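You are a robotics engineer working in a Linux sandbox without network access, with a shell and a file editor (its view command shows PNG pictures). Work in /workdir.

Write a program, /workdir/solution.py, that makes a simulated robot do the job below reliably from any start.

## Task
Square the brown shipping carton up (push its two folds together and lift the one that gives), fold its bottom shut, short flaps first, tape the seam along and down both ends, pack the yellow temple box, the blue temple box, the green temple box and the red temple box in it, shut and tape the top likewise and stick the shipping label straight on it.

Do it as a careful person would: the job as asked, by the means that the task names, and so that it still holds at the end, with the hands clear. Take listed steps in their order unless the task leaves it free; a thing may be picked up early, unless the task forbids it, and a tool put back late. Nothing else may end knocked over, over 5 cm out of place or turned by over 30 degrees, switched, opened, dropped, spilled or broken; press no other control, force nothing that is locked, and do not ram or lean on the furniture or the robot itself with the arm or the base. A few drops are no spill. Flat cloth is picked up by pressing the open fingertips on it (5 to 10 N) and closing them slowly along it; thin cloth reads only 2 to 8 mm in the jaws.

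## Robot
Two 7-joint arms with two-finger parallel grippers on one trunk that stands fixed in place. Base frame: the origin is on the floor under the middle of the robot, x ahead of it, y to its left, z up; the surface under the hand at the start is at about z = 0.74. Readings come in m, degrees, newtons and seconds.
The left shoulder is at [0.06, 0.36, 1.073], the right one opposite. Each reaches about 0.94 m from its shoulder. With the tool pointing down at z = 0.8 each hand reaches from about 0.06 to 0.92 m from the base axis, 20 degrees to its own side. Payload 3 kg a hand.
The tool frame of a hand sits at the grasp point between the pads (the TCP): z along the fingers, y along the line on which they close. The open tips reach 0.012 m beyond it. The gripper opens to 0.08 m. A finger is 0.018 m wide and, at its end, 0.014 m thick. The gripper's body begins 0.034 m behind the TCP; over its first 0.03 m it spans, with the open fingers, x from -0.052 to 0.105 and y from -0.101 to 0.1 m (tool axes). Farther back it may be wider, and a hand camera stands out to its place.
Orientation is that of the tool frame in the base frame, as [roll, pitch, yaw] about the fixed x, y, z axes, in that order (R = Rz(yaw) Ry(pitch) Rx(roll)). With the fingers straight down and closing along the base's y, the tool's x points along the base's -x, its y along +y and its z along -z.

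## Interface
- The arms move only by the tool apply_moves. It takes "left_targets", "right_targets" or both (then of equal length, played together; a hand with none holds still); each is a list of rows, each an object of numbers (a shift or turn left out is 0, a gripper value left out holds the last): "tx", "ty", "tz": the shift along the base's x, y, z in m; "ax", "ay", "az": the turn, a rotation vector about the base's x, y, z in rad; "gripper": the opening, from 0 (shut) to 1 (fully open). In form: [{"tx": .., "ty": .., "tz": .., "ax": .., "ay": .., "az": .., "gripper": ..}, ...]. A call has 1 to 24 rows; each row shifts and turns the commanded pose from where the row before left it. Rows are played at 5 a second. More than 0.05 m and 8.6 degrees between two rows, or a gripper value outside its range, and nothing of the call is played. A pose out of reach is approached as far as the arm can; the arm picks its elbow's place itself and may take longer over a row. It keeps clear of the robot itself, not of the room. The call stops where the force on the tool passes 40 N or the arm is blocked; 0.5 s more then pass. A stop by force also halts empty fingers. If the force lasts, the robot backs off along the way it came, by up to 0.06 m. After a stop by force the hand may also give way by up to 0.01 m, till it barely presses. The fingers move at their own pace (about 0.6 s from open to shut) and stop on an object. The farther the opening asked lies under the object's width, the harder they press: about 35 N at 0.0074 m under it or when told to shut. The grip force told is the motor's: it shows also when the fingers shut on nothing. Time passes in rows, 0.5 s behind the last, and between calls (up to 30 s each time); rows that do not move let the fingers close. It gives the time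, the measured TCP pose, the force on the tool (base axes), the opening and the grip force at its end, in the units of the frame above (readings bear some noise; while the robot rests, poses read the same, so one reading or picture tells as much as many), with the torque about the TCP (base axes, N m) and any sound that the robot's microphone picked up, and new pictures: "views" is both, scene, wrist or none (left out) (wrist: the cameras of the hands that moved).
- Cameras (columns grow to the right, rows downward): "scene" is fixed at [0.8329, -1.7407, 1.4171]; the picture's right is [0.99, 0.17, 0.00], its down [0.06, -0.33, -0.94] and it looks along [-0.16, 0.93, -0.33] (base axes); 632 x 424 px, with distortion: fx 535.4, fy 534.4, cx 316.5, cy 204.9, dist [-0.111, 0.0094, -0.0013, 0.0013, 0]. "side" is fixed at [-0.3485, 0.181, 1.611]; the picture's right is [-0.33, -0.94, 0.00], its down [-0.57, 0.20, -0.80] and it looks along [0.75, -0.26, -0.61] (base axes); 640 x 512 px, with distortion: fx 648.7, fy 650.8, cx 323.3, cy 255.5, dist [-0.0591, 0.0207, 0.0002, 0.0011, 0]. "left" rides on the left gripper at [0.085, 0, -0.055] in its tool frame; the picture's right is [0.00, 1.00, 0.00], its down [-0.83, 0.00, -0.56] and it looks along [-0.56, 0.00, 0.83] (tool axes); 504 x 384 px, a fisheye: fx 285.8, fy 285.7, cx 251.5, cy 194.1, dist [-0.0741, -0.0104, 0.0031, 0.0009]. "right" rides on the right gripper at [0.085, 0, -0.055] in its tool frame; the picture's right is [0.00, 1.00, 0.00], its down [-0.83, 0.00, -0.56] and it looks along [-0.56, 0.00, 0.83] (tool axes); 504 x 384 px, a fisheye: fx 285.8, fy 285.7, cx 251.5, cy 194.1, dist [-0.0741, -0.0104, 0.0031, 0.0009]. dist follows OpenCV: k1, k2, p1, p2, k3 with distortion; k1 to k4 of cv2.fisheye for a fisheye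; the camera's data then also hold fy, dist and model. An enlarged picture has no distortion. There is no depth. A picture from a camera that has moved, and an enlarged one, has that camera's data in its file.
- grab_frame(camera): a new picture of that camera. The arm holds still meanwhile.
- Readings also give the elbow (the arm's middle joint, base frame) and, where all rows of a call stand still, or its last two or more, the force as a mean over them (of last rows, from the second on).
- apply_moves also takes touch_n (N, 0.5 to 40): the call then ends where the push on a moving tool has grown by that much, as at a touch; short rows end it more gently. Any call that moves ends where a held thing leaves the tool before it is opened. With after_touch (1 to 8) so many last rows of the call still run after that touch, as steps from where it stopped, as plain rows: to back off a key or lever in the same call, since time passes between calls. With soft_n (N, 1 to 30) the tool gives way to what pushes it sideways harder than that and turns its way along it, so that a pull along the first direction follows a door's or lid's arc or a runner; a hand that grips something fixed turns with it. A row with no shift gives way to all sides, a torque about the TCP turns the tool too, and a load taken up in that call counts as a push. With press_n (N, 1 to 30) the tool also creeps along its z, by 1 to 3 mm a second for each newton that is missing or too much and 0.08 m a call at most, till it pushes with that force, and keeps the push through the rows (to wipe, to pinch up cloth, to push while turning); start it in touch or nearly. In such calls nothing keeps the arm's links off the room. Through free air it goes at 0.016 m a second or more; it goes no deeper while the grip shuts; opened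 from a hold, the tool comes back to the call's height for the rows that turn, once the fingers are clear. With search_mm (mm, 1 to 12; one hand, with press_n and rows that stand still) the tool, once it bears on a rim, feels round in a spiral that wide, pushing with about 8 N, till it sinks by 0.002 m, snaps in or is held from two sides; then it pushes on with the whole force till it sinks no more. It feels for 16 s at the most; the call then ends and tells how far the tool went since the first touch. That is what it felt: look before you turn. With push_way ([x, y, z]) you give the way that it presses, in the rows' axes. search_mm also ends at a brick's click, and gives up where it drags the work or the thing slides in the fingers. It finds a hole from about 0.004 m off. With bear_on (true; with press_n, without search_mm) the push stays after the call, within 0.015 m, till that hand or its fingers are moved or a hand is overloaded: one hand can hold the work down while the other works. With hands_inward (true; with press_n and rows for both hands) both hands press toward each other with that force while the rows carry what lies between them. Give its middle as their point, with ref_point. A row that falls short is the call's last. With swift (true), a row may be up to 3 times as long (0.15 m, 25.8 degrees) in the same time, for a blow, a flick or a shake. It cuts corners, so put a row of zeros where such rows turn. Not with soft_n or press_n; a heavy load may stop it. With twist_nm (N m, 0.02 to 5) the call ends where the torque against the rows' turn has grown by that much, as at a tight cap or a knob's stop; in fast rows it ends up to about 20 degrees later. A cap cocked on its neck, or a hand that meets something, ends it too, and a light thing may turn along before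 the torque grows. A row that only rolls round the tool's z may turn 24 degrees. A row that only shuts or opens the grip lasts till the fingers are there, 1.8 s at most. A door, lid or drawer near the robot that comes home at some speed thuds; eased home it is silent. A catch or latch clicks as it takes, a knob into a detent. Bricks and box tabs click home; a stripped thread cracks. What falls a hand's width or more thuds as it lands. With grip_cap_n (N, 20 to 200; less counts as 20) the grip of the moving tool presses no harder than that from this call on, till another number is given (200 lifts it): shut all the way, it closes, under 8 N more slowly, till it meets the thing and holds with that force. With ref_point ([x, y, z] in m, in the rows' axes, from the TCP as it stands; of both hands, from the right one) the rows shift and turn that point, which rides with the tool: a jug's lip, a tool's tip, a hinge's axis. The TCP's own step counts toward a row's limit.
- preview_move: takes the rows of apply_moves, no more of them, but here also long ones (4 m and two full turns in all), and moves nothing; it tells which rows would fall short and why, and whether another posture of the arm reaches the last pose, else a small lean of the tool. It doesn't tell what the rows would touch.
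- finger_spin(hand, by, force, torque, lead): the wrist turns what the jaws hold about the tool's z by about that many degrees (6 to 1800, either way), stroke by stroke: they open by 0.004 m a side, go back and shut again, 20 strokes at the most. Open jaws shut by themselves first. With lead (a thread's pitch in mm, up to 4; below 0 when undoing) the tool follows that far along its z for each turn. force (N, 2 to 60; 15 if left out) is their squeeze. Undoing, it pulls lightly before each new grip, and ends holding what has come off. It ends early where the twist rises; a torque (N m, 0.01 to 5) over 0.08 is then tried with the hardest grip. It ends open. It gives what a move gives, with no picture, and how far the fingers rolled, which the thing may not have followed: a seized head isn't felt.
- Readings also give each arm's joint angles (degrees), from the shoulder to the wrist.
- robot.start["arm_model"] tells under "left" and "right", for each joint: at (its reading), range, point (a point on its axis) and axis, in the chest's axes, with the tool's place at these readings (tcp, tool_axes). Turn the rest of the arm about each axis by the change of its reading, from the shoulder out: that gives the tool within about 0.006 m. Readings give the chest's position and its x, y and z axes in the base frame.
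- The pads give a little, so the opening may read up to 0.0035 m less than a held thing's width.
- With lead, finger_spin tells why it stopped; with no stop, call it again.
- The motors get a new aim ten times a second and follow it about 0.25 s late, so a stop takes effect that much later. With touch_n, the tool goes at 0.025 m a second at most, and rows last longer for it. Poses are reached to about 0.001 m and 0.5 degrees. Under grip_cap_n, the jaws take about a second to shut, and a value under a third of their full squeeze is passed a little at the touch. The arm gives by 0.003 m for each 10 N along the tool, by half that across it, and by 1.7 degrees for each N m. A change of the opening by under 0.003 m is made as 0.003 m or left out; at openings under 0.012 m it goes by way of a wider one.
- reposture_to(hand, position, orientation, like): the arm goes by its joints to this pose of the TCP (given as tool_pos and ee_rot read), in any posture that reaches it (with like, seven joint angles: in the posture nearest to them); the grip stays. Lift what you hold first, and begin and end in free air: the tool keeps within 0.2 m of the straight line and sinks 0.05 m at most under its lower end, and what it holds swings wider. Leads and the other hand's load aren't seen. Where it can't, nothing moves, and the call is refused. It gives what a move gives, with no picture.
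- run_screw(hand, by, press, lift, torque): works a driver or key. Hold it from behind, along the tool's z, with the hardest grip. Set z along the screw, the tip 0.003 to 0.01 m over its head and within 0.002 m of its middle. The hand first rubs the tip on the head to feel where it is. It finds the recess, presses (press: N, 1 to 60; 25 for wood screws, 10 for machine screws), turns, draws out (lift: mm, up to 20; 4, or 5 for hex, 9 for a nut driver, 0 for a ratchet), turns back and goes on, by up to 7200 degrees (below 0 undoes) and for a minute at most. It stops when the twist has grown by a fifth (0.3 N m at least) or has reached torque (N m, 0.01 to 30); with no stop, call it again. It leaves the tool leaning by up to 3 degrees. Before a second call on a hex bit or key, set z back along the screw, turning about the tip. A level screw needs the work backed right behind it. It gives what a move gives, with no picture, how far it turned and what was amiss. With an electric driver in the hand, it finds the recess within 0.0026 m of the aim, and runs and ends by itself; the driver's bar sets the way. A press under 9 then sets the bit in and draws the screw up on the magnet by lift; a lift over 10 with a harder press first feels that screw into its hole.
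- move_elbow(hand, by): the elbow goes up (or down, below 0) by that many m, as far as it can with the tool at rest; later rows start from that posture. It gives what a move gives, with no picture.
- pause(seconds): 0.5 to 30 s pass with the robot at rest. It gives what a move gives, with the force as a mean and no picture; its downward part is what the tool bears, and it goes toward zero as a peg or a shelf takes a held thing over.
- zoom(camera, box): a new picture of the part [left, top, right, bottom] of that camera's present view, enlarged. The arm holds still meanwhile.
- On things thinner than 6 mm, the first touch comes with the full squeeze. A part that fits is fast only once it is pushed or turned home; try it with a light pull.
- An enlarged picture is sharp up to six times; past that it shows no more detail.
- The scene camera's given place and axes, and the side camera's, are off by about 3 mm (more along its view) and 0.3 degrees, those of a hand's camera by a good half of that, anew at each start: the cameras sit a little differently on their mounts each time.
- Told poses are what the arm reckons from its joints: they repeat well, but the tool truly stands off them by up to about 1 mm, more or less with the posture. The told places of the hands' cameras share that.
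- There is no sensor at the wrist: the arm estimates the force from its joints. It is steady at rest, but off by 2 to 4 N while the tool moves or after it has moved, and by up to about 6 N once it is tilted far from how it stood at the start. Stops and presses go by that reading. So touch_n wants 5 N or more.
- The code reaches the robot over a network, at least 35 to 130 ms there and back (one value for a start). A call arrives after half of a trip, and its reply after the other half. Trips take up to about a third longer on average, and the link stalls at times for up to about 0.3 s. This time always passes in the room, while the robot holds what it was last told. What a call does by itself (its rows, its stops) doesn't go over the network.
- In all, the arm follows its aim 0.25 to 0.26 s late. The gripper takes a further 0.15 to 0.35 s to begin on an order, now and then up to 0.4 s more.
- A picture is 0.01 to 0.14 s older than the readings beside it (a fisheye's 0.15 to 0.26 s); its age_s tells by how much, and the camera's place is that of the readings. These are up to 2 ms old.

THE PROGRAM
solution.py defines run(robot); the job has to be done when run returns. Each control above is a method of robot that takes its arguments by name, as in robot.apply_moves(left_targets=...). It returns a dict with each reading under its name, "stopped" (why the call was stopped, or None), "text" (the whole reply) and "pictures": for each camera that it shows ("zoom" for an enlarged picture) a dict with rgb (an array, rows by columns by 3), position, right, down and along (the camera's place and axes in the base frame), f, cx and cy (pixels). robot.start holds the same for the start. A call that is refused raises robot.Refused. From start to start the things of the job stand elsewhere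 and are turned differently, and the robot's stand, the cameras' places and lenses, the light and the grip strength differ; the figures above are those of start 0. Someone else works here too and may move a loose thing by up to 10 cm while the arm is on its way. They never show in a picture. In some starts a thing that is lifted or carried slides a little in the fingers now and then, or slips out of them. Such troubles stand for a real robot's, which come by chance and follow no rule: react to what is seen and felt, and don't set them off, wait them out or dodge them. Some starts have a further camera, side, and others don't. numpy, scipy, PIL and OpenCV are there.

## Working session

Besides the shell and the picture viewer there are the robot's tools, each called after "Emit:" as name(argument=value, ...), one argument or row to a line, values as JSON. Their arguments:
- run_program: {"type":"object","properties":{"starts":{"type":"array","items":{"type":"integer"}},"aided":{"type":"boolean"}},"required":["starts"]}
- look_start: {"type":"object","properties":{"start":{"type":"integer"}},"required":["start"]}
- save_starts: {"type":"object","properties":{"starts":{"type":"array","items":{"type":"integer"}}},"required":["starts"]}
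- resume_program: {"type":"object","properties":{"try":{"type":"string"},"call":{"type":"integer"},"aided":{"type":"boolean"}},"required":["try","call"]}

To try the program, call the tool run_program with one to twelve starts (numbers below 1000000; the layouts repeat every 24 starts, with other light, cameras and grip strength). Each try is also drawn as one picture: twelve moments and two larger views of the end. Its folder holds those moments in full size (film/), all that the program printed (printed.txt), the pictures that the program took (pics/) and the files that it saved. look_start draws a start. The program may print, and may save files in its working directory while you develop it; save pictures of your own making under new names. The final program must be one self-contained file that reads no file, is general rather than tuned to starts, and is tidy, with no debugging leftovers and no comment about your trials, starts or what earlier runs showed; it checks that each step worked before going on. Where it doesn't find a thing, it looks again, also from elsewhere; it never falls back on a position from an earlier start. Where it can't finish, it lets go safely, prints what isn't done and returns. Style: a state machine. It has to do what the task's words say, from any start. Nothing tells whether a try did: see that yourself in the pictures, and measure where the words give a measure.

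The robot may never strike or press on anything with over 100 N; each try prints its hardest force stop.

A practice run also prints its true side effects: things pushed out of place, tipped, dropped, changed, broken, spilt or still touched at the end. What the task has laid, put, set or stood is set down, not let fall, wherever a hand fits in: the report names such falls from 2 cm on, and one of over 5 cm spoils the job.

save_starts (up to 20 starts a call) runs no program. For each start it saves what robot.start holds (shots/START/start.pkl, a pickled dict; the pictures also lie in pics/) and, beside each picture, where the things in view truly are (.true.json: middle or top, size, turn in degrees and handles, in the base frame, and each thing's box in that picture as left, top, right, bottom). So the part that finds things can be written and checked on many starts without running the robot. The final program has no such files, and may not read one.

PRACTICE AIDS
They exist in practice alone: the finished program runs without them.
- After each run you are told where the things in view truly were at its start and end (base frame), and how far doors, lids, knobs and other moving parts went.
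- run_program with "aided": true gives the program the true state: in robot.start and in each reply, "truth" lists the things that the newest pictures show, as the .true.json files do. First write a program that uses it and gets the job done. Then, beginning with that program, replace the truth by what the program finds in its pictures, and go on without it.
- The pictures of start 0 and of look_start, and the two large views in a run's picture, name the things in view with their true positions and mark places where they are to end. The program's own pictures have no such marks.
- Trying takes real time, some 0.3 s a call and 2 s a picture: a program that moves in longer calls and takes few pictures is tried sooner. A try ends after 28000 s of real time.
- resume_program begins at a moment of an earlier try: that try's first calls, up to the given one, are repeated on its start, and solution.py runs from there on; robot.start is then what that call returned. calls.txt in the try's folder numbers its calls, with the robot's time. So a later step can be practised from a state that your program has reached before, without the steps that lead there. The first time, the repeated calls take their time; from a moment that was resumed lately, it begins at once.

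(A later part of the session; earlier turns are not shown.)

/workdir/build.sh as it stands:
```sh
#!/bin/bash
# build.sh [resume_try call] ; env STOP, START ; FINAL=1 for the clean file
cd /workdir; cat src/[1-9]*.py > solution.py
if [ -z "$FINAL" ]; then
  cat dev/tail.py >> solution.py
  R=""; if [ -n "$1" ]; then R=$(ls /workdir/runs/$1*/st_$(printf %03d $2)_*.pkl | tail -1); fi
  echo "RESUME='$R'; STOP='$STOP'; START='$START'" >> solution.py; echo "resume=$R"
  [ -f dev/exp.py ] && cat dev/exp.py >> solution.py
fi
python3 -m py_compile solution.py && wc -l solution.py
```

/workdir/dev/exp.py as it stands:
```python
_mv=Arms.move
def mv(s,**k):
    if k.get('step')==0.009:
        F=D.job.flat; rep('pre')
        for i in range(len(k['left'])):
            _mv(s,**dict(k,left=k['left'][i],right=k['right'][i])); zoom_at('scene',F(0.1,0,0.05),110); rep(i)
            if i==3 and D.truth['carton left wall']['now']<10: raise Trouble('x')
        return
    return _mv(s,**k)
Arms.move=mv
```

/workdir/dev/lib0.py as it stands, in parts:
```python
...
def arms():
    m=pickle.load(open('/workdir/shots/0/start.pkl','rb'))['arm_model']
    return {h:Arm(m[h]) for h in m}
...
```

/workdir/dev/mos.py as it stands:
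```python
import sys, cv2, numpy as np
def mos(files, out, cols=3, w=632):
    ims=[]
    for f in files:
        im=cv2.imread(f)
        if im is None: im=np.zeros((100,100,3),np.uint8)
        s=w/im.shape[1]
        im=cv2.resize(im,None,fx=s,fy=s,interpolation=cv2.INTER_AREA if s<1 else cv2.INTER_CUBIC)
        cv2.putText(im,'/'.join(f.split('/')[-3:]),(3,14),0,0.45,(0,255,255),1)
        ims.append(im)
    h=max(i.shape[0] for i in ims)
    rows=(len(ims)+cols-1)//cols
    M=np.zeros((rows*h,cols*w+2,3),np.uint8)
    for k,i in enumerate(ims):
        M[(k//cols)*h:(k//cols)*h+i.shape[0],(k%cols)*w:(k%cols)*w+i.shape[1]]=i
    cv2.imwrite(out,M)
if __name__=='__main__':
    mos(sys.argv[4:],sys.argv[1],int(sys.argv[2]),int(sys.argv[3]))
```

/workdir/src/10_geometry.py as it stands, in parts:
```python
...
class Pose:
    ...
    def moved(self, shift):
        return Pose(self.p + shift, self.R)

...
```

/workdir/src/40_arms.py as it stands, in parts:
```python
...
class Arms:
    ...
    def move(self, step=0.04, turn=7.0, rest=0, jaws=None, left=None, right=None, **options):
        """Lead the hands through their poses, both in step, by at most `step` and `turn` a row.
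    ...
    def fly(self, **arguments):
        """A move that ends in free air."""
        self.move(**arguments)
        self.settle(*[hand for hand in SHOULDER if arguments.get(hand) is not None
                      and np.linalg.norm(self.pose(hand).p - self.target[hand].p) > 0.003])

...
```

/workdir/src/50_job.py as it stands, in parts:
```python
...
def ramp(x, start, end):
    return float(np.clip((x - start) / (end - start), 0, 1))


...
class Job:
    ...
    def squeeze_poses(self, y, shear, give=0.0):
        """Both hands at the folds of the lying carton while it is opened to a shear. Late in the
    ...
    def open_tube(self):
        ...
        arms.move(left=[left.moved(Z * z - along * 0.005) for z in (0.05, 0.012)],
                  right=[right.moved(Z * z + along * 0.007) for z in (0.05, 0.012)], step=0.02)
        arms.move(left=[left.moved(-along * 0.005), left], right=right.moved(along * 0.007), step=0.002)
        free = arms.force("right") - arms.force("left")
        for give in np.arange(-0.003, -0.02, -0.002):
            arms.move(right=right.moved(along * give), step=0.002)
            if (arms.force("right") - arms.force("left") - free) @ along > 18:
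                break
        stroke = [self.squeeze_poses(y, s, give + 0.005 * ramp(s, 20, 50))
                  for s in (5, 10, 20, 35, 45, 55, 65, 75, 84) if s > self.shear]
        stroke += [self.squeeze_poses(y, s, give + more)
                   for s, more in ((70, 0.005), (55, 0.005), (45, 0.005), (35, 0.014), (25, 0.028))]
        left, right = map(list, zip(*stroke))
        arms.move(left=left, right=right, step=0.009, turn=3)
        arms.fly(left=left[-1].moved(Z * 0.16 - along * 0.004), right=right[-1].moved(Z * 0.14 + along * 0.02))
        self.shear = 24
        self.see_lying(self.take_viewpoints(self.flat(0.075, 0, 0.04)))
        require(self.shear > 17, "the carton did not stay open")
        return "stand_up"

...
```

```bash
cd /workdir; cat src/30_vision.py; cat runs/036_start3/printed.txt; ls runs/036_start3 runs/036_start3/pics
```

```text
# ---------------------------------------------------------------- vision

FINGER_ROW = 252                   # the hand's own fingers hide the rows below this one

# A colour is a range of hues and a saturation, in logarithmic chroma against the robot's white.
COLOURS = {"brown": (36, 70, 0.40), "yellow": (71, 100, 0.90), "green": (130, 175, 0.62),
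           "blue": (195, 240, 0.58), "red": (-2, 22, 0.85), "orange": (22, 74, 1.02)}


def white_of(picture):
    """The colour of the hand's white body, which fills the bottom of its camera's picture."""
    return np.median(picture["rgb"][-12:-2, 200:300].reshape(-1, 3), axis=0)


class Shot:
    """A picture of a hand camera, with the solids that may hide things in it."""

    def __init__(self, picture, white, hiding=()):
        self.picture, self.white, self.hiding = picture, white, list(hiding)
        self.pose = Pose(picture["position"], np.column_stack([picture[k] for k in ("right", "down", "along")]))

    def colours_at(self, points):
        """The picture at a grid of points in space, and where it shows them."""
        cam, c = self.picture, self.pose.local(points)
        radius = np.hypot(c[..., 0], c[..., 1]) + 1e-12
        angle = np.arctan2(radius, c[..., 2])
        scale = angle * np.polyval([*cam["dist"][::-1], 1], angle ** 2) / radius
        u = (cam["cx"] + cam["f"] * scale * c[..., 0]).astype(np.float32)
        v = (cam["cy"] + cam["fy"] * scale * c[..., 1]).astype(np.float32)
        rgb = cv2.GaussianBlur(cam["rgb"].astype(np.float32), (0, 0), 0.7)
        shown = ((u > 1) & (u < rgb.shape[1] - 2) & (v > 1) & (v < FINGER_ROW)
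                 & (np.hypot(u - cam["cx"], v - cam["cy"]) < 0.505 * rgb.shape[1]))
        return cv2.remap(rgb, u, v, cv2.INTER_LINEAR), shown


class Patch:
    """Part of a shot, resampled at a grid of points in space."""

    def __init__(self, shot, points):
        self.points = points
        rgb, self.shown = shot.colours_at(points)
        level = np.log((rgb + 4) / (shot.white + 4))
        self.warm, self.yellowish = level[..., 0] - level[..., 1], level[..., 1] - level[..., 2]
        self.hue = np.degrees(np.arctan2(self.yellowish, self.warm))
        self.saturation = np.hypot(self.warm, self.yellowish)
        self.light = (rgb / shot.white).max(axis=-1)

    def evidence(self, colour):
        """From 1 where the colour shows to -1 where it does not; 0 where that can't be told."""
        low, high, full = COLOURS[colour]
        fits = np.abs(wrap(self.hue - (low + high) / 2)) < (high - low) / 2
        weight = np.clip(4 * self.saturation / full - 2, -1, 1)
        weight = np.where(fits, weight * (self.saturation < 1.8 * full), np.where(weight < 0, -1.0, -0.5))
        return (weight * np.clip(self.light / 0.08 - 1, 0, 1) * self.shown).astype(np.float32)

    def blobs(self, mask):
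        """The pixels of each connected part of a mask, largest first."""
        mask = cv2.morphologyEx(mask.astype(np.uint8), cv2.MORPH_OPEN, np.ones((2, 2), np.uint8))
        count, labels, stats, _ = cv2.connectedComponentsWithStats(mask)
        return [labels == i for i in sorted(range(1, count), key=lambda i: -stats[i, cv2.CC_STAT_AREA])[:8]]


class Plan(Patch):
    """A shot laid onto a level plane around a place."""
    CELL = 0.002

    def __init__(self, shot, middle, half):
        steps = np.arange(-half, half, self.CELL)
        x, y = np.meshgrid(steps, steps)
        super().__init__(shot, middle + np.dstack([x, y, 0 * x]))

    def rectangles(self, mask):
        """For each blob: its middle, its long side's bearing, its length and its width."""
        for blob in self.blobs(mask):
            middle, size, angle = cv2.minAreaRect(self.points[blob][:, :2].astype(np.float32))
            yield np.array(middle), angle + 90 * (size[1] > size[0]), max(size), min(size)


class View(Patch):
    """A shot as a pinhole camera would take it that is aimed at a ball in space."""
    SIZE = 560

    def __init__(self, shot, middle, radius):
        along = unit(middle - shot.pose.p)
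        right = unit(np.cross(shot.pose.R[:, 1], along))
        self.pose = Pose(shot.pose.p, np.column_stack([right, np.cross(along, right), along]))
        self.focal = self.SIZE / 2 / np.tan(np.arcsin(min(radius / np.linalg.norm(middle - shot.pose.p), 0.85)))
        steps = (np.arange(self.SIZE) - self.SIZE / 2) / self.focal
        x, y = np.meshgrid(steps, steps)
        super().__init__(shot, self.pose(np.dstack([x, y, 1 + 0 * x])))
        self.shown &= self.outline(shot.hiding) == 0

    def outline(self, shapes):
        """The mask of convex shapes, each given by its points."""
        mask = np.zeros((self.SIZE, self.SIZE), np.uint8)
        for points in shapes:
            c = self.pose.local(points)
            if c[:, 2].max() > 0.02:
                pixels = c[:, :2] / np.maximum(c[:, 2:], 0.02) * self.focal + self.SIZE / 2
                cv2.fillConvexPoly(mask, cv2.convexHull(np.round(pixels * 16).astype(np.int32)), 1, shift=4)
        return mask

    def filled(self, weight, shapes):
        """Evidence with the print inside a thing's coloured rim counted as the thing."""
        inside = self.outline(shapes) > 0
        blobs = [b for b in self.blobs(weight > 0.3) if (b & inside).sum() > 0.4 * b.sum()]
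        if blobs:
            hull = np.zeros(weight.shape, np.uint8)
            cv2.fillConvexPoly(hull, cv2.convexHull(cv2.findNonZero(np.any(blobs, axis=0).astype(np.uint8))), 1)
            weight = np.where((cv2.erode(hull, np.ones((5, 5), np.uint8)) > 0) & self.shown, np.float32(1), weight)
        return weight


def fit(sights, model, guess, spread, pull=0.0, rounds=22):
    """The numbers for which the model's outline covers the most evidence in the sights, which are
    pairs of a view and its evidence; `pull` holds each number to its guess. It also gives how well
    the two sides of the outline agree with the evidence, from -1 to 1."""
    guess, spread = np.array(guess, float), np.array(spread, float)

    def gain(step):
        shapes, total = model(guess + step * spread), 0.0
        for view, weight in sights:
            mask = view.outline(shapes)
            total += cv2.mean(weight, mask)[0] * cv2.countNonZero(mask)
        return total - np.sum(pull * step ** 2)

    random = np.random.default_rng(0)
    n = len(guess)
    mean, cov, best = np.zeros(n), np.eye(n), (gain(np.zeros(n)), np.zeros(n))
    for _ in range(rounds + 2 * n):
        steps = random.multivariate_normal(mean, cov, 16 + 4 * n)
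        gains = np.array([gain(step) for step in steps])
        elite = steps[np.argsort(-gains)[:len(steps) // 4]]
        cov = 0.5 * cov + 0.5 * (elite - mean).T @ (elite - mean) / len(elite)
        mean = elite.mean(axis=0)
        best = max(best, (gains.max(), elite[0]), key=lambda pair: pair[0])
    numbers = guess + best[1] * spread
    return numbers, agreement(sights, model(numbers))


def agreement(sights, shapes):
    """The lesser of how well a band just inside and one just outside the outline fit the evidence."""
    inner, outer = [], []
    for view, weight in sights:
        mask, brush = view.outline(shapes), np.ones((15, 15), np.uint8)
        inner.append(weight[(mask > cv2.erode(mask, brush)) & view.shown])
        outer.append(-weight[(mask < cv2.dilate(mask, brush)) & view.shown])
    inner, outer = np.concatenate(inner), np.concatenate(outer)
    return min(inner.mean(), outer.mean()) if len(inner) > 1500 else -1.0


def coloured_sights(shots, colour, middle, radius):
    views = [View(shot, middle, radius) for shot in shots]
    return [(view, view.evidence(colour)) for view in views]


def find_flat_carton(shot, near):
    plan = Plan(shot, vec(*near[:2], TABLE_Z + 0.006), 0.6)
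    for middle, angle, length, width in plan.rectangles(plan.evidence("brown") > 0.3):
        if length > 0.3 and width > 0.18:
            yaw = bearing(middle) - 45 + wrap(angle - bearing(middle) + 45, 180)
            guess = on_table(*middle, yaw)
            sights = coloured_sights([shot], "brown", guess.p, 0.3)
            found, score = fit(sights, lambda q: corners_of(lying_carton(on_table(*q), 2)),
                               (*guess(-SHORT / 2, 0, 0)[:2], yaw), (0.02, 0.02, 5))
            if score > 0.45:
                return on_table(*found)
    return None


def find_table(shot, carton):
    """A pose on the table's front edge, before the flat carton, with x along the edge."""
    plan = Plan(shot, carton(0.085, -0.1, 0), 0.4)
    place = carton.local(plan.points)
    plain = plan.shown & (plan.saturation < 0.25) & (plan.light > 0.15)
    tint = cv2.GaussianBlur(plan.warm - plan.yellowish, (0, 0), 1.5)
    beside = plain & (np.abs(place[..., 1]) < 0.05) & (np.abs(np.abs(place[..., 0] - 0.085) - 0.23) < 0.02)
    if not beside.any():
        return None
    weight = np.where(np.abs(tint - np.median(tint[beside])) < 0.08, 1, -1)
    use = plain & (np.abs(place[..., 0] - 0.085) < 0.33) & (place[..., 1] < 0.05)
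    points, weight, best = plan.points[use] - carton.p, weight[use], (0, 0, 0)
    for yaw in carton.yaw + np.arange(-25, 25, 0.5):
        depth = points @ rot(Z, yaw)[:, 1]
        order = np.argsort(-depth)
        total = np.cumsum(weight[order])
        best = max(best, (total.max(), yaw, depth[order[total.argmax()]]))
    count, yaw, depth = best
    return on_table(*carton.p[:2], yaw).at(0, depth, 0) if count > 1500 and depth < -0.05 else None


def find_label(shot, near, reach, height, yaw):
    """The white label at a height over the table, with its x within 90 degrees of yaw."""
    plan = Plan(shot, vec(*near[:2], TABLE_Z + height), reach)
    for level in (0.8, 0.68, 0.92, 0.56):
        white = ((plan.light > level) & (plan.saturation < 0.18) & plan.shown).astype(np.uint8)
        for middle, angle, length, width in plan.rectangles(cv2.morphologyEx(white, cv2.MORPH_CLOSE, np.ones((3, 3)))):
            if abs(length - LABEL[0]) > 0.02 or not -0.012 < width - LABEL[1] < 0.03:
                continue
            guess = on_table(*middle, yaw + wrap(angle - yaw, 180), height)
            view = View(shot, guess.p, 0.11)
            weight = np.clip((view.light - level) / 0.12, -1, 1)
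            weight = (np.where(view.saturation < 0.2, weight, -1) * view.shown).astype(np.float32)
            weight[view.outline([guess((CORNERS - 0.5) * LABEL * 0.85)]) > 0] = 1
            found, score = fit([(view, weight)], lambda q: [on_table(*q, height)((CORNERS - 0.5) * LABEL)],
                               (*middle, guess.yaw), (0.006, 0.006, 4), rounds=14)
            if score > 0.45:
                return on_table(*found, height)
    return None


def find_box(shot, colour, near, reach, height=0.0, postures=BOX_POSTURES):
    """A box of this colour on a level surface, as a block, on whichever face it rests."""
    plan = Plan(shot, vec(*near[:2], TABLE_Z + height + 0.025), reach)
    for middle, angle, length, width in plan.rectangles(plan.evidence(colour) > 0.3):
        if not (0.05 < length < 0.22 and 0.02 < width < 0.12):
            continue
        guess = on_table(*middle, angle, height)
        view = View(shot, guess(0, 0, 0.02), 0.12)
        sights = [(view, view.filled(view.evidence(colour), [box_block(guess, BOX + 0.02).corners()]))]
        results = []
        for size in postures:
            found, score = fit(sights, lambda q: [box_block(on_table(*q, height), size).corners()],
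                               (*middle, angle), (0.012, 0.012, 12), rounds=12)
            results.append((score + 0.04 * (size is BOX), box_block(on_table(*found, height), size)))
        score, block = max(results, key=lambda result: result[0])
        if score > 0.45:
            return block
    return None


def gun_sights(shot, gun):
    view = View(shot, gun(0.07, 0, 0), 0.18)
    return [(view, np.maximum(view.evidence("red"), view.evidence("orange")))]


def find_gun(shot, near, reach):
    plan = Plan(shot, vec(*near[:2], TABLE_Z + 0.04), reach)
    mask = np.maximum(plan.evidence("red"), plan.evidence("orange")) > 0.3
    for blob in plan.blobs(cv2.dilate(mask.astype(np.uint8), np.ones((7, 7), np.uint8))):
        blob &= mask
        orange, red = blob & (plan.hue > 45), blob & (plan.hue < 22)
        if min(orange.sum(), red.sum()) * plan.CELL ** 2 < 0.001:
            continue
        roll = plan.points[orange].mean(axis=0)
        away = plan.points[red] - roll
        handle = away[np.linalg.norm(away, axis=1) > 0.08]
        if len(handle) < 50:
            continue
        guess = on_table(*roll[:2], bearing(-handle.mean(axis=0)) - 12, GUN_HEIGHT).at(-0.13, -0.027, 0)
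        found, score = fit(gun_sights(shot, guess), lambda q: gun_shapes(on_table(*q, GUN_HEIGHT)),
                           (*guess.p[:2], guess.yaw), (0.015, 0.015, 6))
        if score > 0.4:
            return on_table(*found, GUN_HEIGHT)
    return None


3 open_tube t=3 real=0
  6 lying d[-1 3] sh2 s0.86 err[-1 -2] 0.1 Lw2 
  12 pre Lw2  l[-133 -5 12] F[-9 -1 2] w0 e3 r[293 -7 19] F[11 -0 1] w0 e6
  15 0 Lw2  l[-133 -5 12] F[-9 -1 1] w0 e3 r[293 -8 28] F[11 -1 0] w0 e6
  17 1 Lw2  l[-133 -5 12] F[-10 -1 2] w0 e3 r[292 -8 43] F[11 -2 1] w0 e7
  19 2 Lw2  l[-134 -5 12] F[-16 -1 4] w0 e4 r[287 -9 74] F[19 -2 4] w0 e9
  21 3 Lw35  l[-132 -5 12] F[-8 -0 1] w0 e2 r[264 -6 111] F[6 0 3] w0 e3
  23 4 Lw45  l[-132 -5 21] F[-3 -0 -3] w0 e2 r[253 -5 128] F[5 1 3] w0 e3
  25 5 Lw55  l[-132 -6 32] F[-3 -0 -3] w0 e2 r[240 -6 142] F[5 -1 2] w0 e3
  27 6 Lw66  l[-131 -5 42] F[-4 -0 -2] w0 e1 r[221 -5 154] F[2 -1 1] w0 e1
  29 7 Lw76  l[-129 -5 47] F[-3 0 -2] w0 e1 r[200 -5 165] F[3 -1 2] w0 e1
  31 8 Lw86  l[-129 -5 47] F[-3 -0 -2] w0 e1 r[174 -5 174] F[2 -1 3] w0 e1
  33 9 Lw71  l[-129 -5 47] F[-3 -0 -2] w0 e1 r[212 -5 157] F[0 0 1] w0 e1
  35 10 Lw56  l[-130 -5 32] F[-1 0 -2] w0 e1 r[238 -5 141] F[2 -1 2] w0 e1
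  37 11 Lw39  l[-131 -5 24] F[0 0 -0] w0 e1 r[253 -5 126] F[1 -0 0] w0 e1
  39 12 Lw2  l[-127 -5 19] F[3 0 11] w0 e7 r[274 -5 110] F[0 -1 2] w0 e1
  41 13 Lw2  l[-127 -5 19] F[2 0 12] w0 e7 r[302 -6 84] F[0 1 2] w0 e1
  45 lying d[-7 -1] sh2 s0.87 err[0 -2] 0.3 Lw2 
45 TROUBLE the carton did not stay open ['open_tube:735', 'require:612']
  45  Lw2  l[-142 1 351] F[-0 -0 -1] w0 e0 r[67 -86 373] F[-0 -1 2] w0 e1
runs/036_start3:
calls.txt
film
film.png
fit_006_001.jpg
fit_045_002.jpg
log.txt
pics
printed.txt
solution.py
st_003_open_tube.pkl

runs/036_start3/pics:
003_left.json
003_left.png
006_left.json
006_left.png
007_right.json
007_right.png
016_scene.json
016_scene.png
017_zoom.json
017_zoom.png
019_zoom.json
019_zoom.png
021_zoom.json
021_zoom.png
023_zoom.json
023_zoom.png
026_zoom.json
026_zoom.png
028_zoom.json
028_zoom.png
030_zoom.json
030_zoom.png
032_zoom.json
032_zoom.png
035_zoom.json
035_zoom.png
037_zoom.json
037_zoom.png
039_zoom.json
039_zoom.png
041_zoom.json
041_zoom.png
044_zoom.json
044_zoom.png
046_zoom.json
046_zoom.png
050_left.json
050_left.png
051_right.json
051_right.png
```

```bash
cd /workdir; python3 dev/mos.py dev/m.png 3 520 runs/036_start3/pics/0{23,28,32,35,37,39,41,44,46}_zoom.png
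```

```text
(no output)
```

View /workdir/dev/m.png

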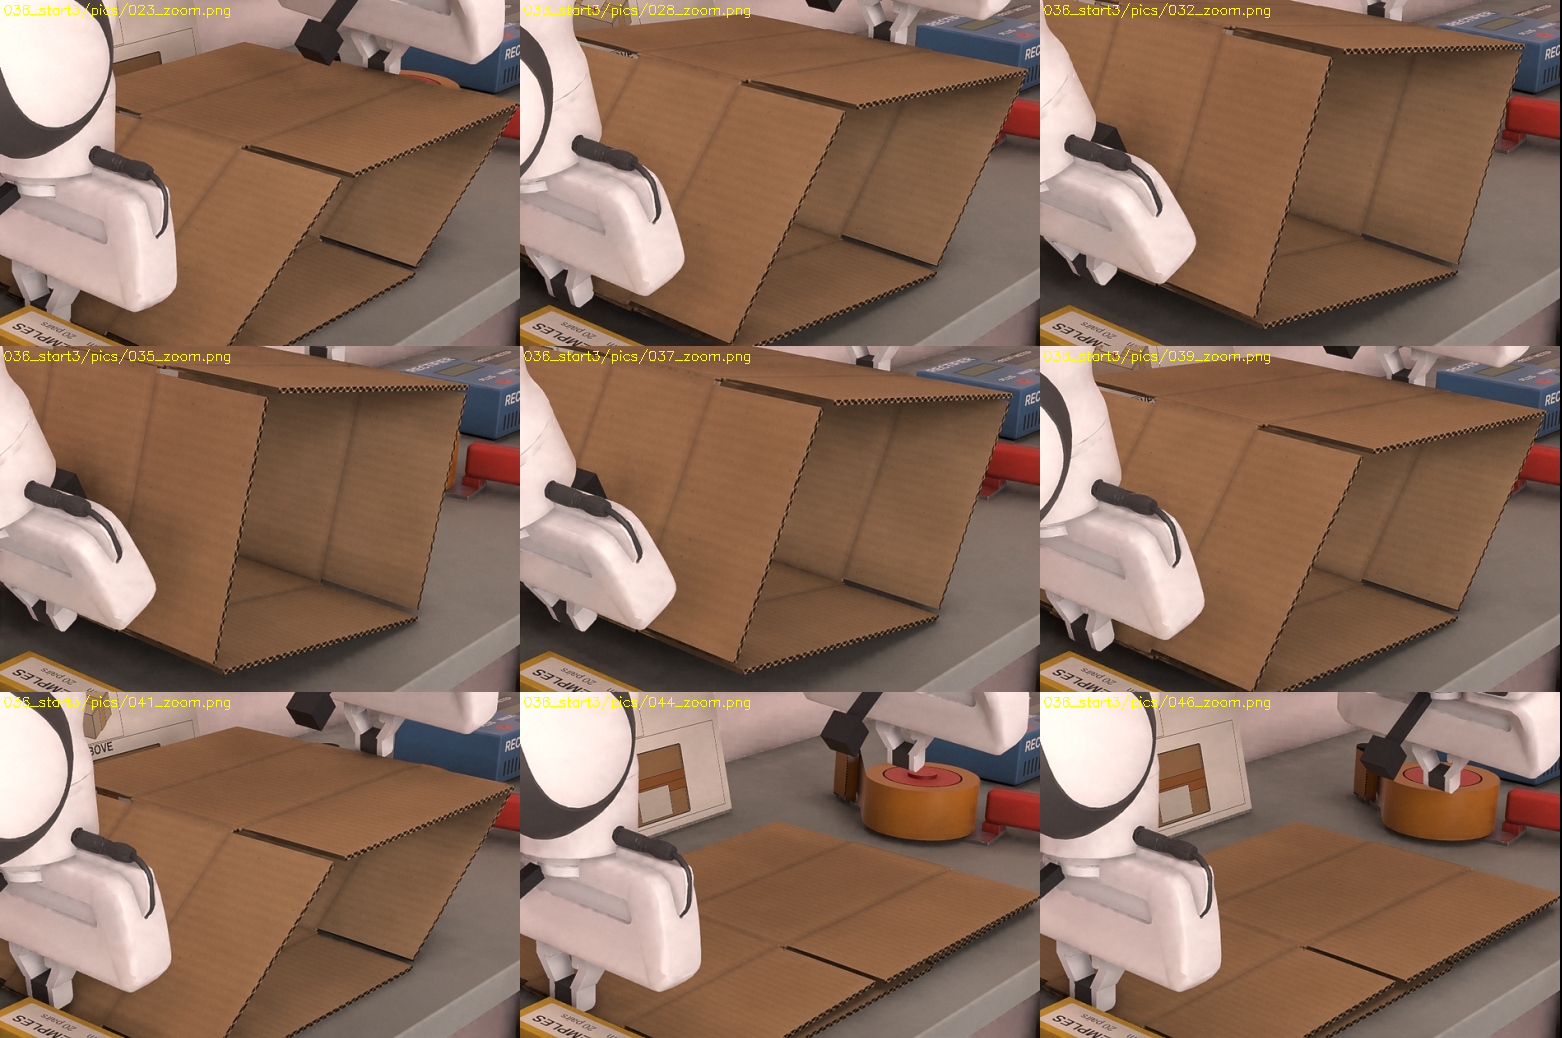

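```bash
cd /workdir; rm dev/exp.py; python3 - <<'E'
p='src/50_job.py'; s=open(p).read()
old=s[s.index("        stroke = [self.squeeze_poses(y, s, give + 0.005 * ramp(s, 20, 50))"):s.index("        self.shear = 24")]
new='''        stroke = [self.squeeze_poses(y, s, give + 0.005 * ramp(s, 20, 50))
                  for s in (5, 10, 20, 35, 45, 55, 65, 75, 84, 70, 55, 45)]
        left, right = map(list, zip(*stroke))
        left.append(left[-1].moved(Z * 0.01 - along * 0.008))
        right += [self.squeeze_poses(y, s, give + more)[1] for s, more in ((35, 0.016), (28, 0.032))]
        arms.move(left=left, right=right, step=0.009, turn=3)
        arms.fly(left=left[-1].moved(Z * 0.16 - along * 0.01), right=right[-1].moved(Z * 0.14 + along * 0.02))
'''
s=s.replace(old,new).replace("self.shear = 24","self.shear = 32")
open(p,'w').write(s)
E
./build.sh 031 3
```

```text
resume=/workdir/runs/031_start3/st_003_open_tube.pkl
895 solution.py
```

Emit:
resume_program(
  try="031_start3",
  call=3,
  aided=true,
)

```text
start 3: the program ran to its end; ended at 42 s after 18 calls; force stops 0; side effects: ship carton back bottom is still touched; picture: runs/037_start3/film.png
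truly, at the start (base frame, m): brown shipping carton middle [0.645, -0.168, 0.742], turned -45.0 degrees; yellow temple box middle [0.457, -0.094, 0.757], turned 47.0 degrees; brown shipping carton inside top [0.613, -0.2, 0.828], turned -45.0 degrees; blue temple box middle [0.401, -0.038, 0.757], turned 43.0 degrees; green temple box middle [0.564, 0.012, 0.757], turned 46.0 degrees; red temple box middle [0.507, 0.068, 0.757], turned 43.0 degrees; shipping label middle [0.634, 0.139, 0.815], turned -45.0 degrees; label feeder middle [0.653, 0.158, 0.777], turned -45.0 degrees; brown shipping carton left bottom flap middle [0.556, -0.207, 0.749], turned to 0.0 degrees (shut 90.0, open 0.0); brown shipping carton front bottom flap middle [0.578, -0.235, 0.742], turned to 0.0 degrees (shut 90.0, open 0.0); brown shipping carton left wall middle [0.62, -0.144, 0.749], turned to 2.0 degrees (shut 90.0, open 0.0); brown shipping carton back bottom flap middle [0.699, -0.355, 0.752], turned to 0.0 degrees (shut 90.0, open 0.0); brown shipping carton left top flap middle [0.684, -0.08, 0.749], turned to 0.0 degrees (shut 90.0, open 0.0); brown shipping carton front top flap middle [0.711, -0.102, 0.742], turned to 0.0 degrees (shut 90.0, open 0.0); brown shipping carton right bottom flap middle [0.726, -0.377, 0.745], turned to -0.0 degrees (shut 90.0, open 0.0); brown shipping carton back wall middle [0.765, -0.289, 0.752], turned to 178.0 degrees (shut 90.0, open 0.0)
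truly, at the end (base frame, m): brown shipping carton middle [0.635, -0.161, 0.761], turned -46.0 degrees; yellow temple box middle [0.457, -0.094, 0.757], turned 47.0 degrees; brown shipping carton inside top [0.613, -0.182, 0.854], turned -46.0 degrees; blue temple box middle [0.401, -0.038, 0.757], turned 43.0 degrees; green temple box middle [0.564, 0.012, 0.757], turned 46.0 degrees; red temple box middle [0.507, 0.068, 0.757], turned 43.0 degrees; shipping label middle [0.634, 0.139, 0.815], turned -45.0 degrees; brown shipping carton back bottom flap middle [0.69, -0.344, 0.795], turned to -13.1 degrees (shut 90.0, open 0.0); brown shipping carton right bottom flap middle [0.715, -0.37, 0.778], turned to 0.0 degrees (shut 90.0, open 0.0); brown shipping carton front bottom flap middle [0.569, -0.226, 0.776], turned to 0.1 degrees (shut 90.0, open 0.0); brown shipping carton back wall middle [0.755, -0.282, 0.771], turned to 178.0 degrees (shut 90.0, open 0.0); brown shipping carton left bottom flap middle [0.548, -0.197, 0.782], turned to 0.0 degrees (shut 90.0, open 0.0); brown shipping carton right wall middle [0.778, -0.308, 0.764], turned to 2.0 degrees (shut 90.0, open 0.0); brown shipping carton left wall middle [0.611, -0.135, 0.768], turned to 2.0 degrees (shut 90.0, open 0.0); brown shipping carton back top flap middle [0.821, -0.217, 0.756], turned to -0.9 degrees (shut 90.0, open 0.0); brown shipping carton right top flap middle [0.842, -0.246, 0.75], turned to 1.2 degrees (shut 90.0, open 0.0)
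truly, parts that move: brown shipping carton left bottom flap turns from 90 (shut) to 0 (open) degrees: 0 at the start, 0 to 0 on the way, 0 at the end; brown shipping carton front bottom flap turns from 90 (shut) to 0 (open) degrees: 0 at the start, 0 to 0.1 on the way, 0.1 at the end; brown shipping carton left wall turns from 90 (shut) to 0 (open) degrees: 2 at the start, 2 to 75.5 on the way, 2 at the end; brown shipping carton back bottom flap turns from 90 (shut) to 0 (open) degrees: 0 at the start, -13.1 to 0 on the way, -13.1 at the end; brown shipping carton left top flap turns from 90 (shut) to 0 (open) degrees: 0 at the start, 0 to 0 on the way, 0 at the end; brown shipping carton front top flap turns from 90 (shut) to 0 (open) degrees: 0 at the start, 0 to 0 on the way, 0 at the end; brown shipping carton right bottom flap turns from 90 (shut) to 0 (open) degrees: -0 at the start, -0 to -0 on the way, 0 at the end; brown shipping carton back wall turns from 90 (shut) to 0 (open) degrees: 178 at the start, 104.5 to 178 on the way, 178 at the end
3 open_tube t=3 real=0
  6 lying d[-1 3] sh2 s0.86 err[-1 -2] 0.1 Lw2 
  17 lying d[-6 -0] sh19 s0.85 err[1 -2] 0.4 Lw19 
17 stand_up t=31 real=29
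21 TROUBLE the flap is not in the jaws ['stand_up:756', 'require:612']
  21  Kb-13 Lw2  l[-143 1 351] F[-1 1 -2] w0 e1 r[96 -125 69] F[-1 -0 1] w10 e0
```

View /workdir/runs/037_start3/film.png

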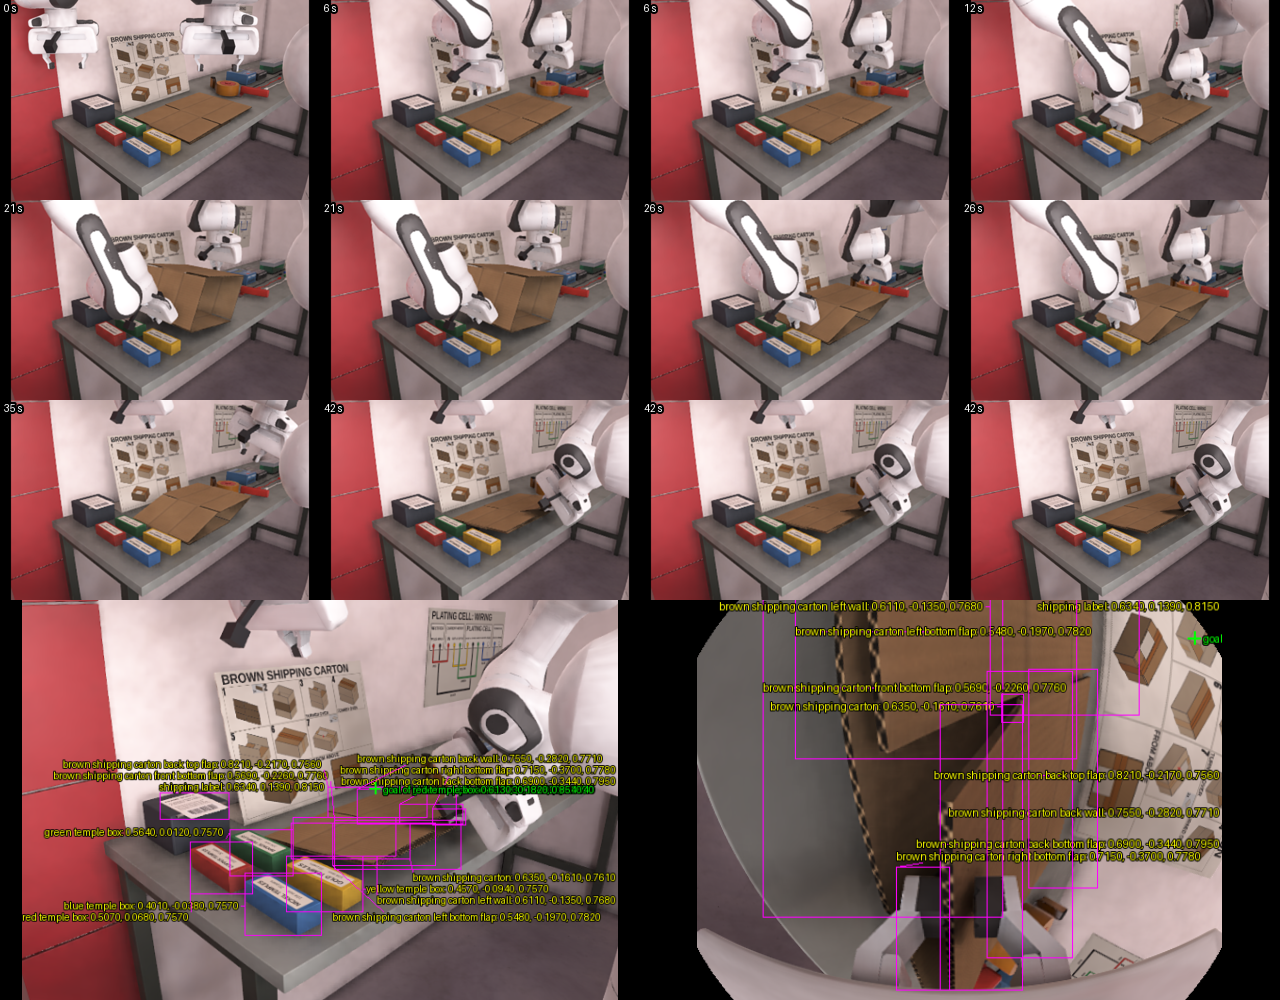

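```bash
cd /workdir; cat runs/037_start3/log.txt; grep -n "def stand" -A40 runs/018_start3/solution.py | head -5; sed -n '/^def run/,$p' runs/018_start3/solution.py | head -80
```

```text
4 apply_moves t=6.3 l[551 -80 882] F[0 -3 -2] w0.0 q[31 33 12 102 -9 47 2] r[850 -385 887] F[-0 -2 1] w0.0 q[10 50 -15 78 6 39 42]  
5 grab_frame t=None   
6 grab_frame t=None   
7 apply_moves t=10.0 l[548 -74 764] F[1 0 -1] w0.0 q[32 45 10 101 -12 36 4] r[858 -386 770] F[1 -0 2] w0.0 q[8 64 -13 70 7 32 43]  
8 apply_moves t=12.3 l[552 -78 752] F[-1 -0 -1] w0.0 q[33 47 10 99 -12 35 4] r[858 -386 758] F[-2 -2 2] w0.0 q[8 65 -13 68 7 32 43]  
9 apply_moves t=13.9 r[851 -381 759] F[2 -3 1] w0.0 q[9 64 -13 71 7 30 43]  
10 apply_moves t=14.7 r[851 -380 758] F[5 -6 0] w0.0 q[9 64 -13 72 7 30 43]  
11 apply_moves t=15.5 r[849 -381 759] F[6 -8 1] w0.0 q[9 64 -13 72 7 30 43]  
12 apply_moves t=20.9 l[553 -79 787] F[-1 2 -2] w0.0 q[37 41 2 117 -16 -6 10] r[786 -314 905] F[1 -1 2] w0.0 q[14 42 -12 83 8 55 45]  
13 apply_moves t=26.0 l[546 -72 772] F[-1 0 -1] w0.0 q[32 42 9 108 -14 22 5] r[858 -387 832] F[-0 -2 1] w0.0 q[9 57 -14 73 7 36 42]  
14 apply_moves t=27.6 l[539 -65 933] F[-0 -1 -2] w0.0 q[28 22 15 113 -8 38 2] r[872 -400 971] F[0 -1 0] w0.0 q[8 48 -15 67 6 50 41]  
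15 apply_moves t=30.8 l[543 -60 1091] F[1 0 -1] w0.0 q[23 5 18 119 1 32 -6] r[628 -270 1114] F[0 -1 1] w0.0 q[9 1 -0 112 3 62 -28]  
16 grab_frame t=None   
17 grab_frame t=None   
18 apply_moves t=35.3 r[568 -370 1001] F[1 0 -0] w36.0 q[2 -6 -5 141 26 34 22]  
19 reposture_to t=37.8 r[578 -362 870] F[1 -0 -2] w36.0 q[-41 16 37 138 96 25 -52]  
20 apply_moves t=40.0 r[620 -319 800] F[-1 0 -0] w36.0 q[-32 34 34 125 106 17 -65]  
21 apply_moves t=42.1 r[621 -319 809] F[-1 1 1] w9.7 q[-34 33 36 126 105 17 -64]  
def run(robot):
    b=Bot(robot)
    F=Fr((0.645,-0.168,0.74),-45)
    RL=F.R@down(0); RR=F.R@rot([1,0,0],25)@down(90)
    v=-0.01
    off=(0.009,0,0.012)
    b.go(left=(F(-0.14,v,0.12),RL,0),right=(F(0.32,v-0.03,0.12),RR,0))
    b.go(left=tip(F(-0.146,v,0.000),RL,off),right=tip(F(0.315,v,0.002),RR,off),step=0.025)
    b.go(left=tip(F(-0.141,v,0.000),RL,off))
    b.go(right=tip(F(0.295,v,0.002),RR,off),step=0.002,touch_n=5); rep(b,F)
    u0=F.loc(b.pose('right')[0])[0]
    def arc(a,du=0,dz=0):
        t=np.radians(a); return F(u0-0.17*(1-np.cos(t))-0.001+du+max(0,0.043-0.054/np.tan(t)),v,0.002+0.17*(np.sin(t)-0.035)+dz)
    b.go(right=[tip(arc(a),RR,off) for a in (5,10,20,30,45)],step=0.01,views='scene'); rep(b,F,45)
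    if b.truth['carton left wall']['now']<30: return
    b.go(right=[tip(arc(a),RR,off) for a in (52,58,65,70)],step=0.01,views='scene'); rep(b,F,70)
    b.go(right=[tip(arc(a),RR,off) for a in (75,)],step=0.01,views='scene'); rep(b,F,75)
    b.go(right=[tip(arc(a,0.03-max(0,0.043-0.054/np.tan(np.radians(a)))),RR,off) for a in (60,45,35,25)]+[tip(arc(25,0.04,0.05),RR,off)],step=0.02,views='scene'); rep(b,F,'back')
    al=b.truth['carton left wall']['now']; du=F.loc(b.truth['carton']['centre'])[0]
    z=0.006+0.17*np.sin(np.radians(al)); u=du+0.115
    def RP(p): return F.R@rot((1,0,0),-p)@tool((0,1,0),x=(-1,0,0))
    b.go(left=[(F(-0.14,v,0.1),RL),(F(-0.2,0,0.25),RL)],right=[(F(0.3,-0.05,0.2),RR),(F(0.25,-0.15,0.22),RR)])
    b.repo('right',F(u,-0.2,z+0.05),RP(30),like=[-50,25,35,134,95,36,-60]); print(b.joints('right'))
    b.go(right=[(F(u,-0.17,z+0.02),RP(30),0.7),(F(u,-0.122,z),RP(30))],step=0.02,views='scene'); rep(b,F,'at')
    b.go(right=(F(u,-0.122,z+0.01),RP(30),0),hold=5,views='scene'); rep(b,F,'grip')
    for t in(15,30,45,60,75,90):
        s=np.radians(t); pv=0.138-0.186*t/90
        b.go(right=(F(u,pv-0.26*np.cos(s)+z*np.sin(s),0.26*np.sin(s)+z*np.cos(s)+0.015),RP(max(30,t))),views='scene'); rep(b,F,t,['right'])
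    b.go(right=(b.cmd['right'][0]-Z*0.016,None),step=0.005,views='scene'); rep(b,F,'down')
    b.grip('right',0.5,views='scene'); rep(b,F,'open')
    b.go(right=(b.cmd['right'][0]+Z*0.06,None),views='both'); rep(b,F,'up'); print(b.joints('right'))
    for t in b.last['truth']:
        if 'carton' in t['name']: print(t['name'][15:],{k:(F.loc(x).round(3).tolist() if k in('centre','pivot','top') else x) for k,x in t.items() if k in('centre','pivot','now','top')})
```

```bash
cd /workdir; cut -c1-260 runs/018_start3/printed.txt; python3 dev/mos.py dev/m.png 2 700 runs/037_start3/film/1[01]*.png; ls runs/037_start3/film
```

```text
 t=8.4 C[-4 -0 2] y0 t0 Lw2 Rw2 |l[-133 -10 12] F[-0 1 -2] w0|r[299 -8 17] F[1 -0 0] w0 STOP stopped in row 10 (right hand): the force on the tool changed by as much as
45 t=11.8 C[-5 -1 2] y0 t0 Lw45 Rw45 |l[-135 -10 12] F[-7 0 -1] w0|r[250 -7 132] F[4 -2 2] w0
70 t=13.9 C[8 -1 5] y0 t1 Lw64 Rw64 |l[-135 -10 18] F[-16 -1 11] w0 ERR7|r[214 -9 172] F[13 0 0] w0 ERR5
75 t=14.9 C[15 -1 4] y0 t1 Lw70 Rw70 |l[-134 -9 20] F[-17 -1 14] w0 ERR8|r[204 -9 177] F[10 0 0] w0 ERR5
back t=18.1 C[-2 1 2] y0 t0 Lw14 Rw14 |l[-133 -10 12] F[0 0 -2] w0|r[321 -6 132] F[-1 -3 0] w0
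[-40.9  24.4  27.  135.9 103.6  41.9 -69. ]
at t=26.2 C[-2 1 2] y0 t0 Lw14 Rw14 |l[-201 0 250] F[-0 -1 -1] w0|r[113 -123 46] F[0 -1 -2] w56
grip t=28.0 C[-6 1 16] y0 t7 Kb-12 Lw2 Rw2 |l[-201 0 250] F[-0 -1 -2] w0|r[113 -123 57] F[1 1 -2] w6
15 t=29.7 C[-6 -23 54] y0 t24 Kb-5 Lw4 Rw4 |r[113 -132 128] F[1 0 -2] w3
30 t=30.7 C[5 -43 63] y0 t28 Kb-2 Lw22 Rw22 |r[112 -126 185] F[0 -0 -1] w3
45 t=31.7 C[5 -57 93] y0 t43 Kb-2 Lw21 Rw21 |r[113 -106 232] F[0 -2 -1] w3
60 t=32.7 C[6 -66 116] y0 t59 Kb-2 Lw22 Rw22 |r[113 -75 263] F[-0 -1 1] w3
75 t=33.7 C[8 -73 132] y0 t73 Lw24 Rw24 |r[113 -40 278] F[1 -2 -3] w3
90 t=34.7 C[8 -71 142] y0 t88 Lw24 Rw24 |r[113 -1 275] F[1 -1 -0] w3
down t=36.1 C[6 -68 137] y0 t90 Lw22 Rw22 |l[-201 -0 251] F[0 1 -3] w0|r[113 -0 266] F[1 -1 15] w3 ERR8
open t=38.3 C[6 -68 136] y0 t90 Lw22 Rw22 |l[-201 0 250] F[0 1 -3] w0|r[113 -0 266] F[1 -1 2] w40 ERR8
up t=39.3 C[6 -68 136] y0 t90 Lw22 Rw22 |l[-201 0 250] F[0 1 -3] w0|r[112 -1 318] F[1 -1 1] w40
[-4.4 23.5 16.6 89.3 -6.5 68.3 58.5]
carton {'centre': [0.006, -0.068, 0.136]}
carton inside {'top': [0.006, 0.018, 0.181]}
carton back bottom flap {'centre': [0.163, -0.001, 0.23], 'pivot': [0.163, 0.0, 0.187], 'now': 0.2}
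carton right bottom flap {'centre': [0.205, -0.037, 0.226], 'pivot': [0.204, -0.036, 0.183], 'now': -0.2}
carton front bottom flap {'centre': [0.006, -0.068, 0.23], 'pivot': [0.006, -0.068, 0.187], 'now': 0.0}
carton left bottom flap {'centre': [-0.036, -0.032, 0.226], 'pivot': [-0.036, -0.032, 0.183], 'now': 0.0}
carton back wall {'centre': [0.163, 0.0, 0.136], 'pivot': [0.283, -0.003, 0.136], 'now': 157.9}
carton left wall {'centre': [-0.036, -0.032, 0.136], 'pivot': [0.043, -0.002, 0.136], 'now': 22.1}
carton right wall {'centre': [0.205, -0.037, 0.136], 'pivot': [0.126, -0.066, 0.136], 'now': 22.1}
carton left top flap {'centre': [-0.037, -0.031, 0.047], 'pivot': [-0.036, -0.032, 0.09], 'now': -1.2}
carton back top flap {'centre': [0.163, 0.0, 0.043], 'pivot': [0.163, 0.0, 0.086], 'now': -0.4}
00_0s.png
01_6s.png
02_6s.png
03_12s.png
04_21s.png
05_21s.png
06_26s.png
07_26s.png
08_35s.png
09_42s.png
10_42s.png
11_42s.png
```

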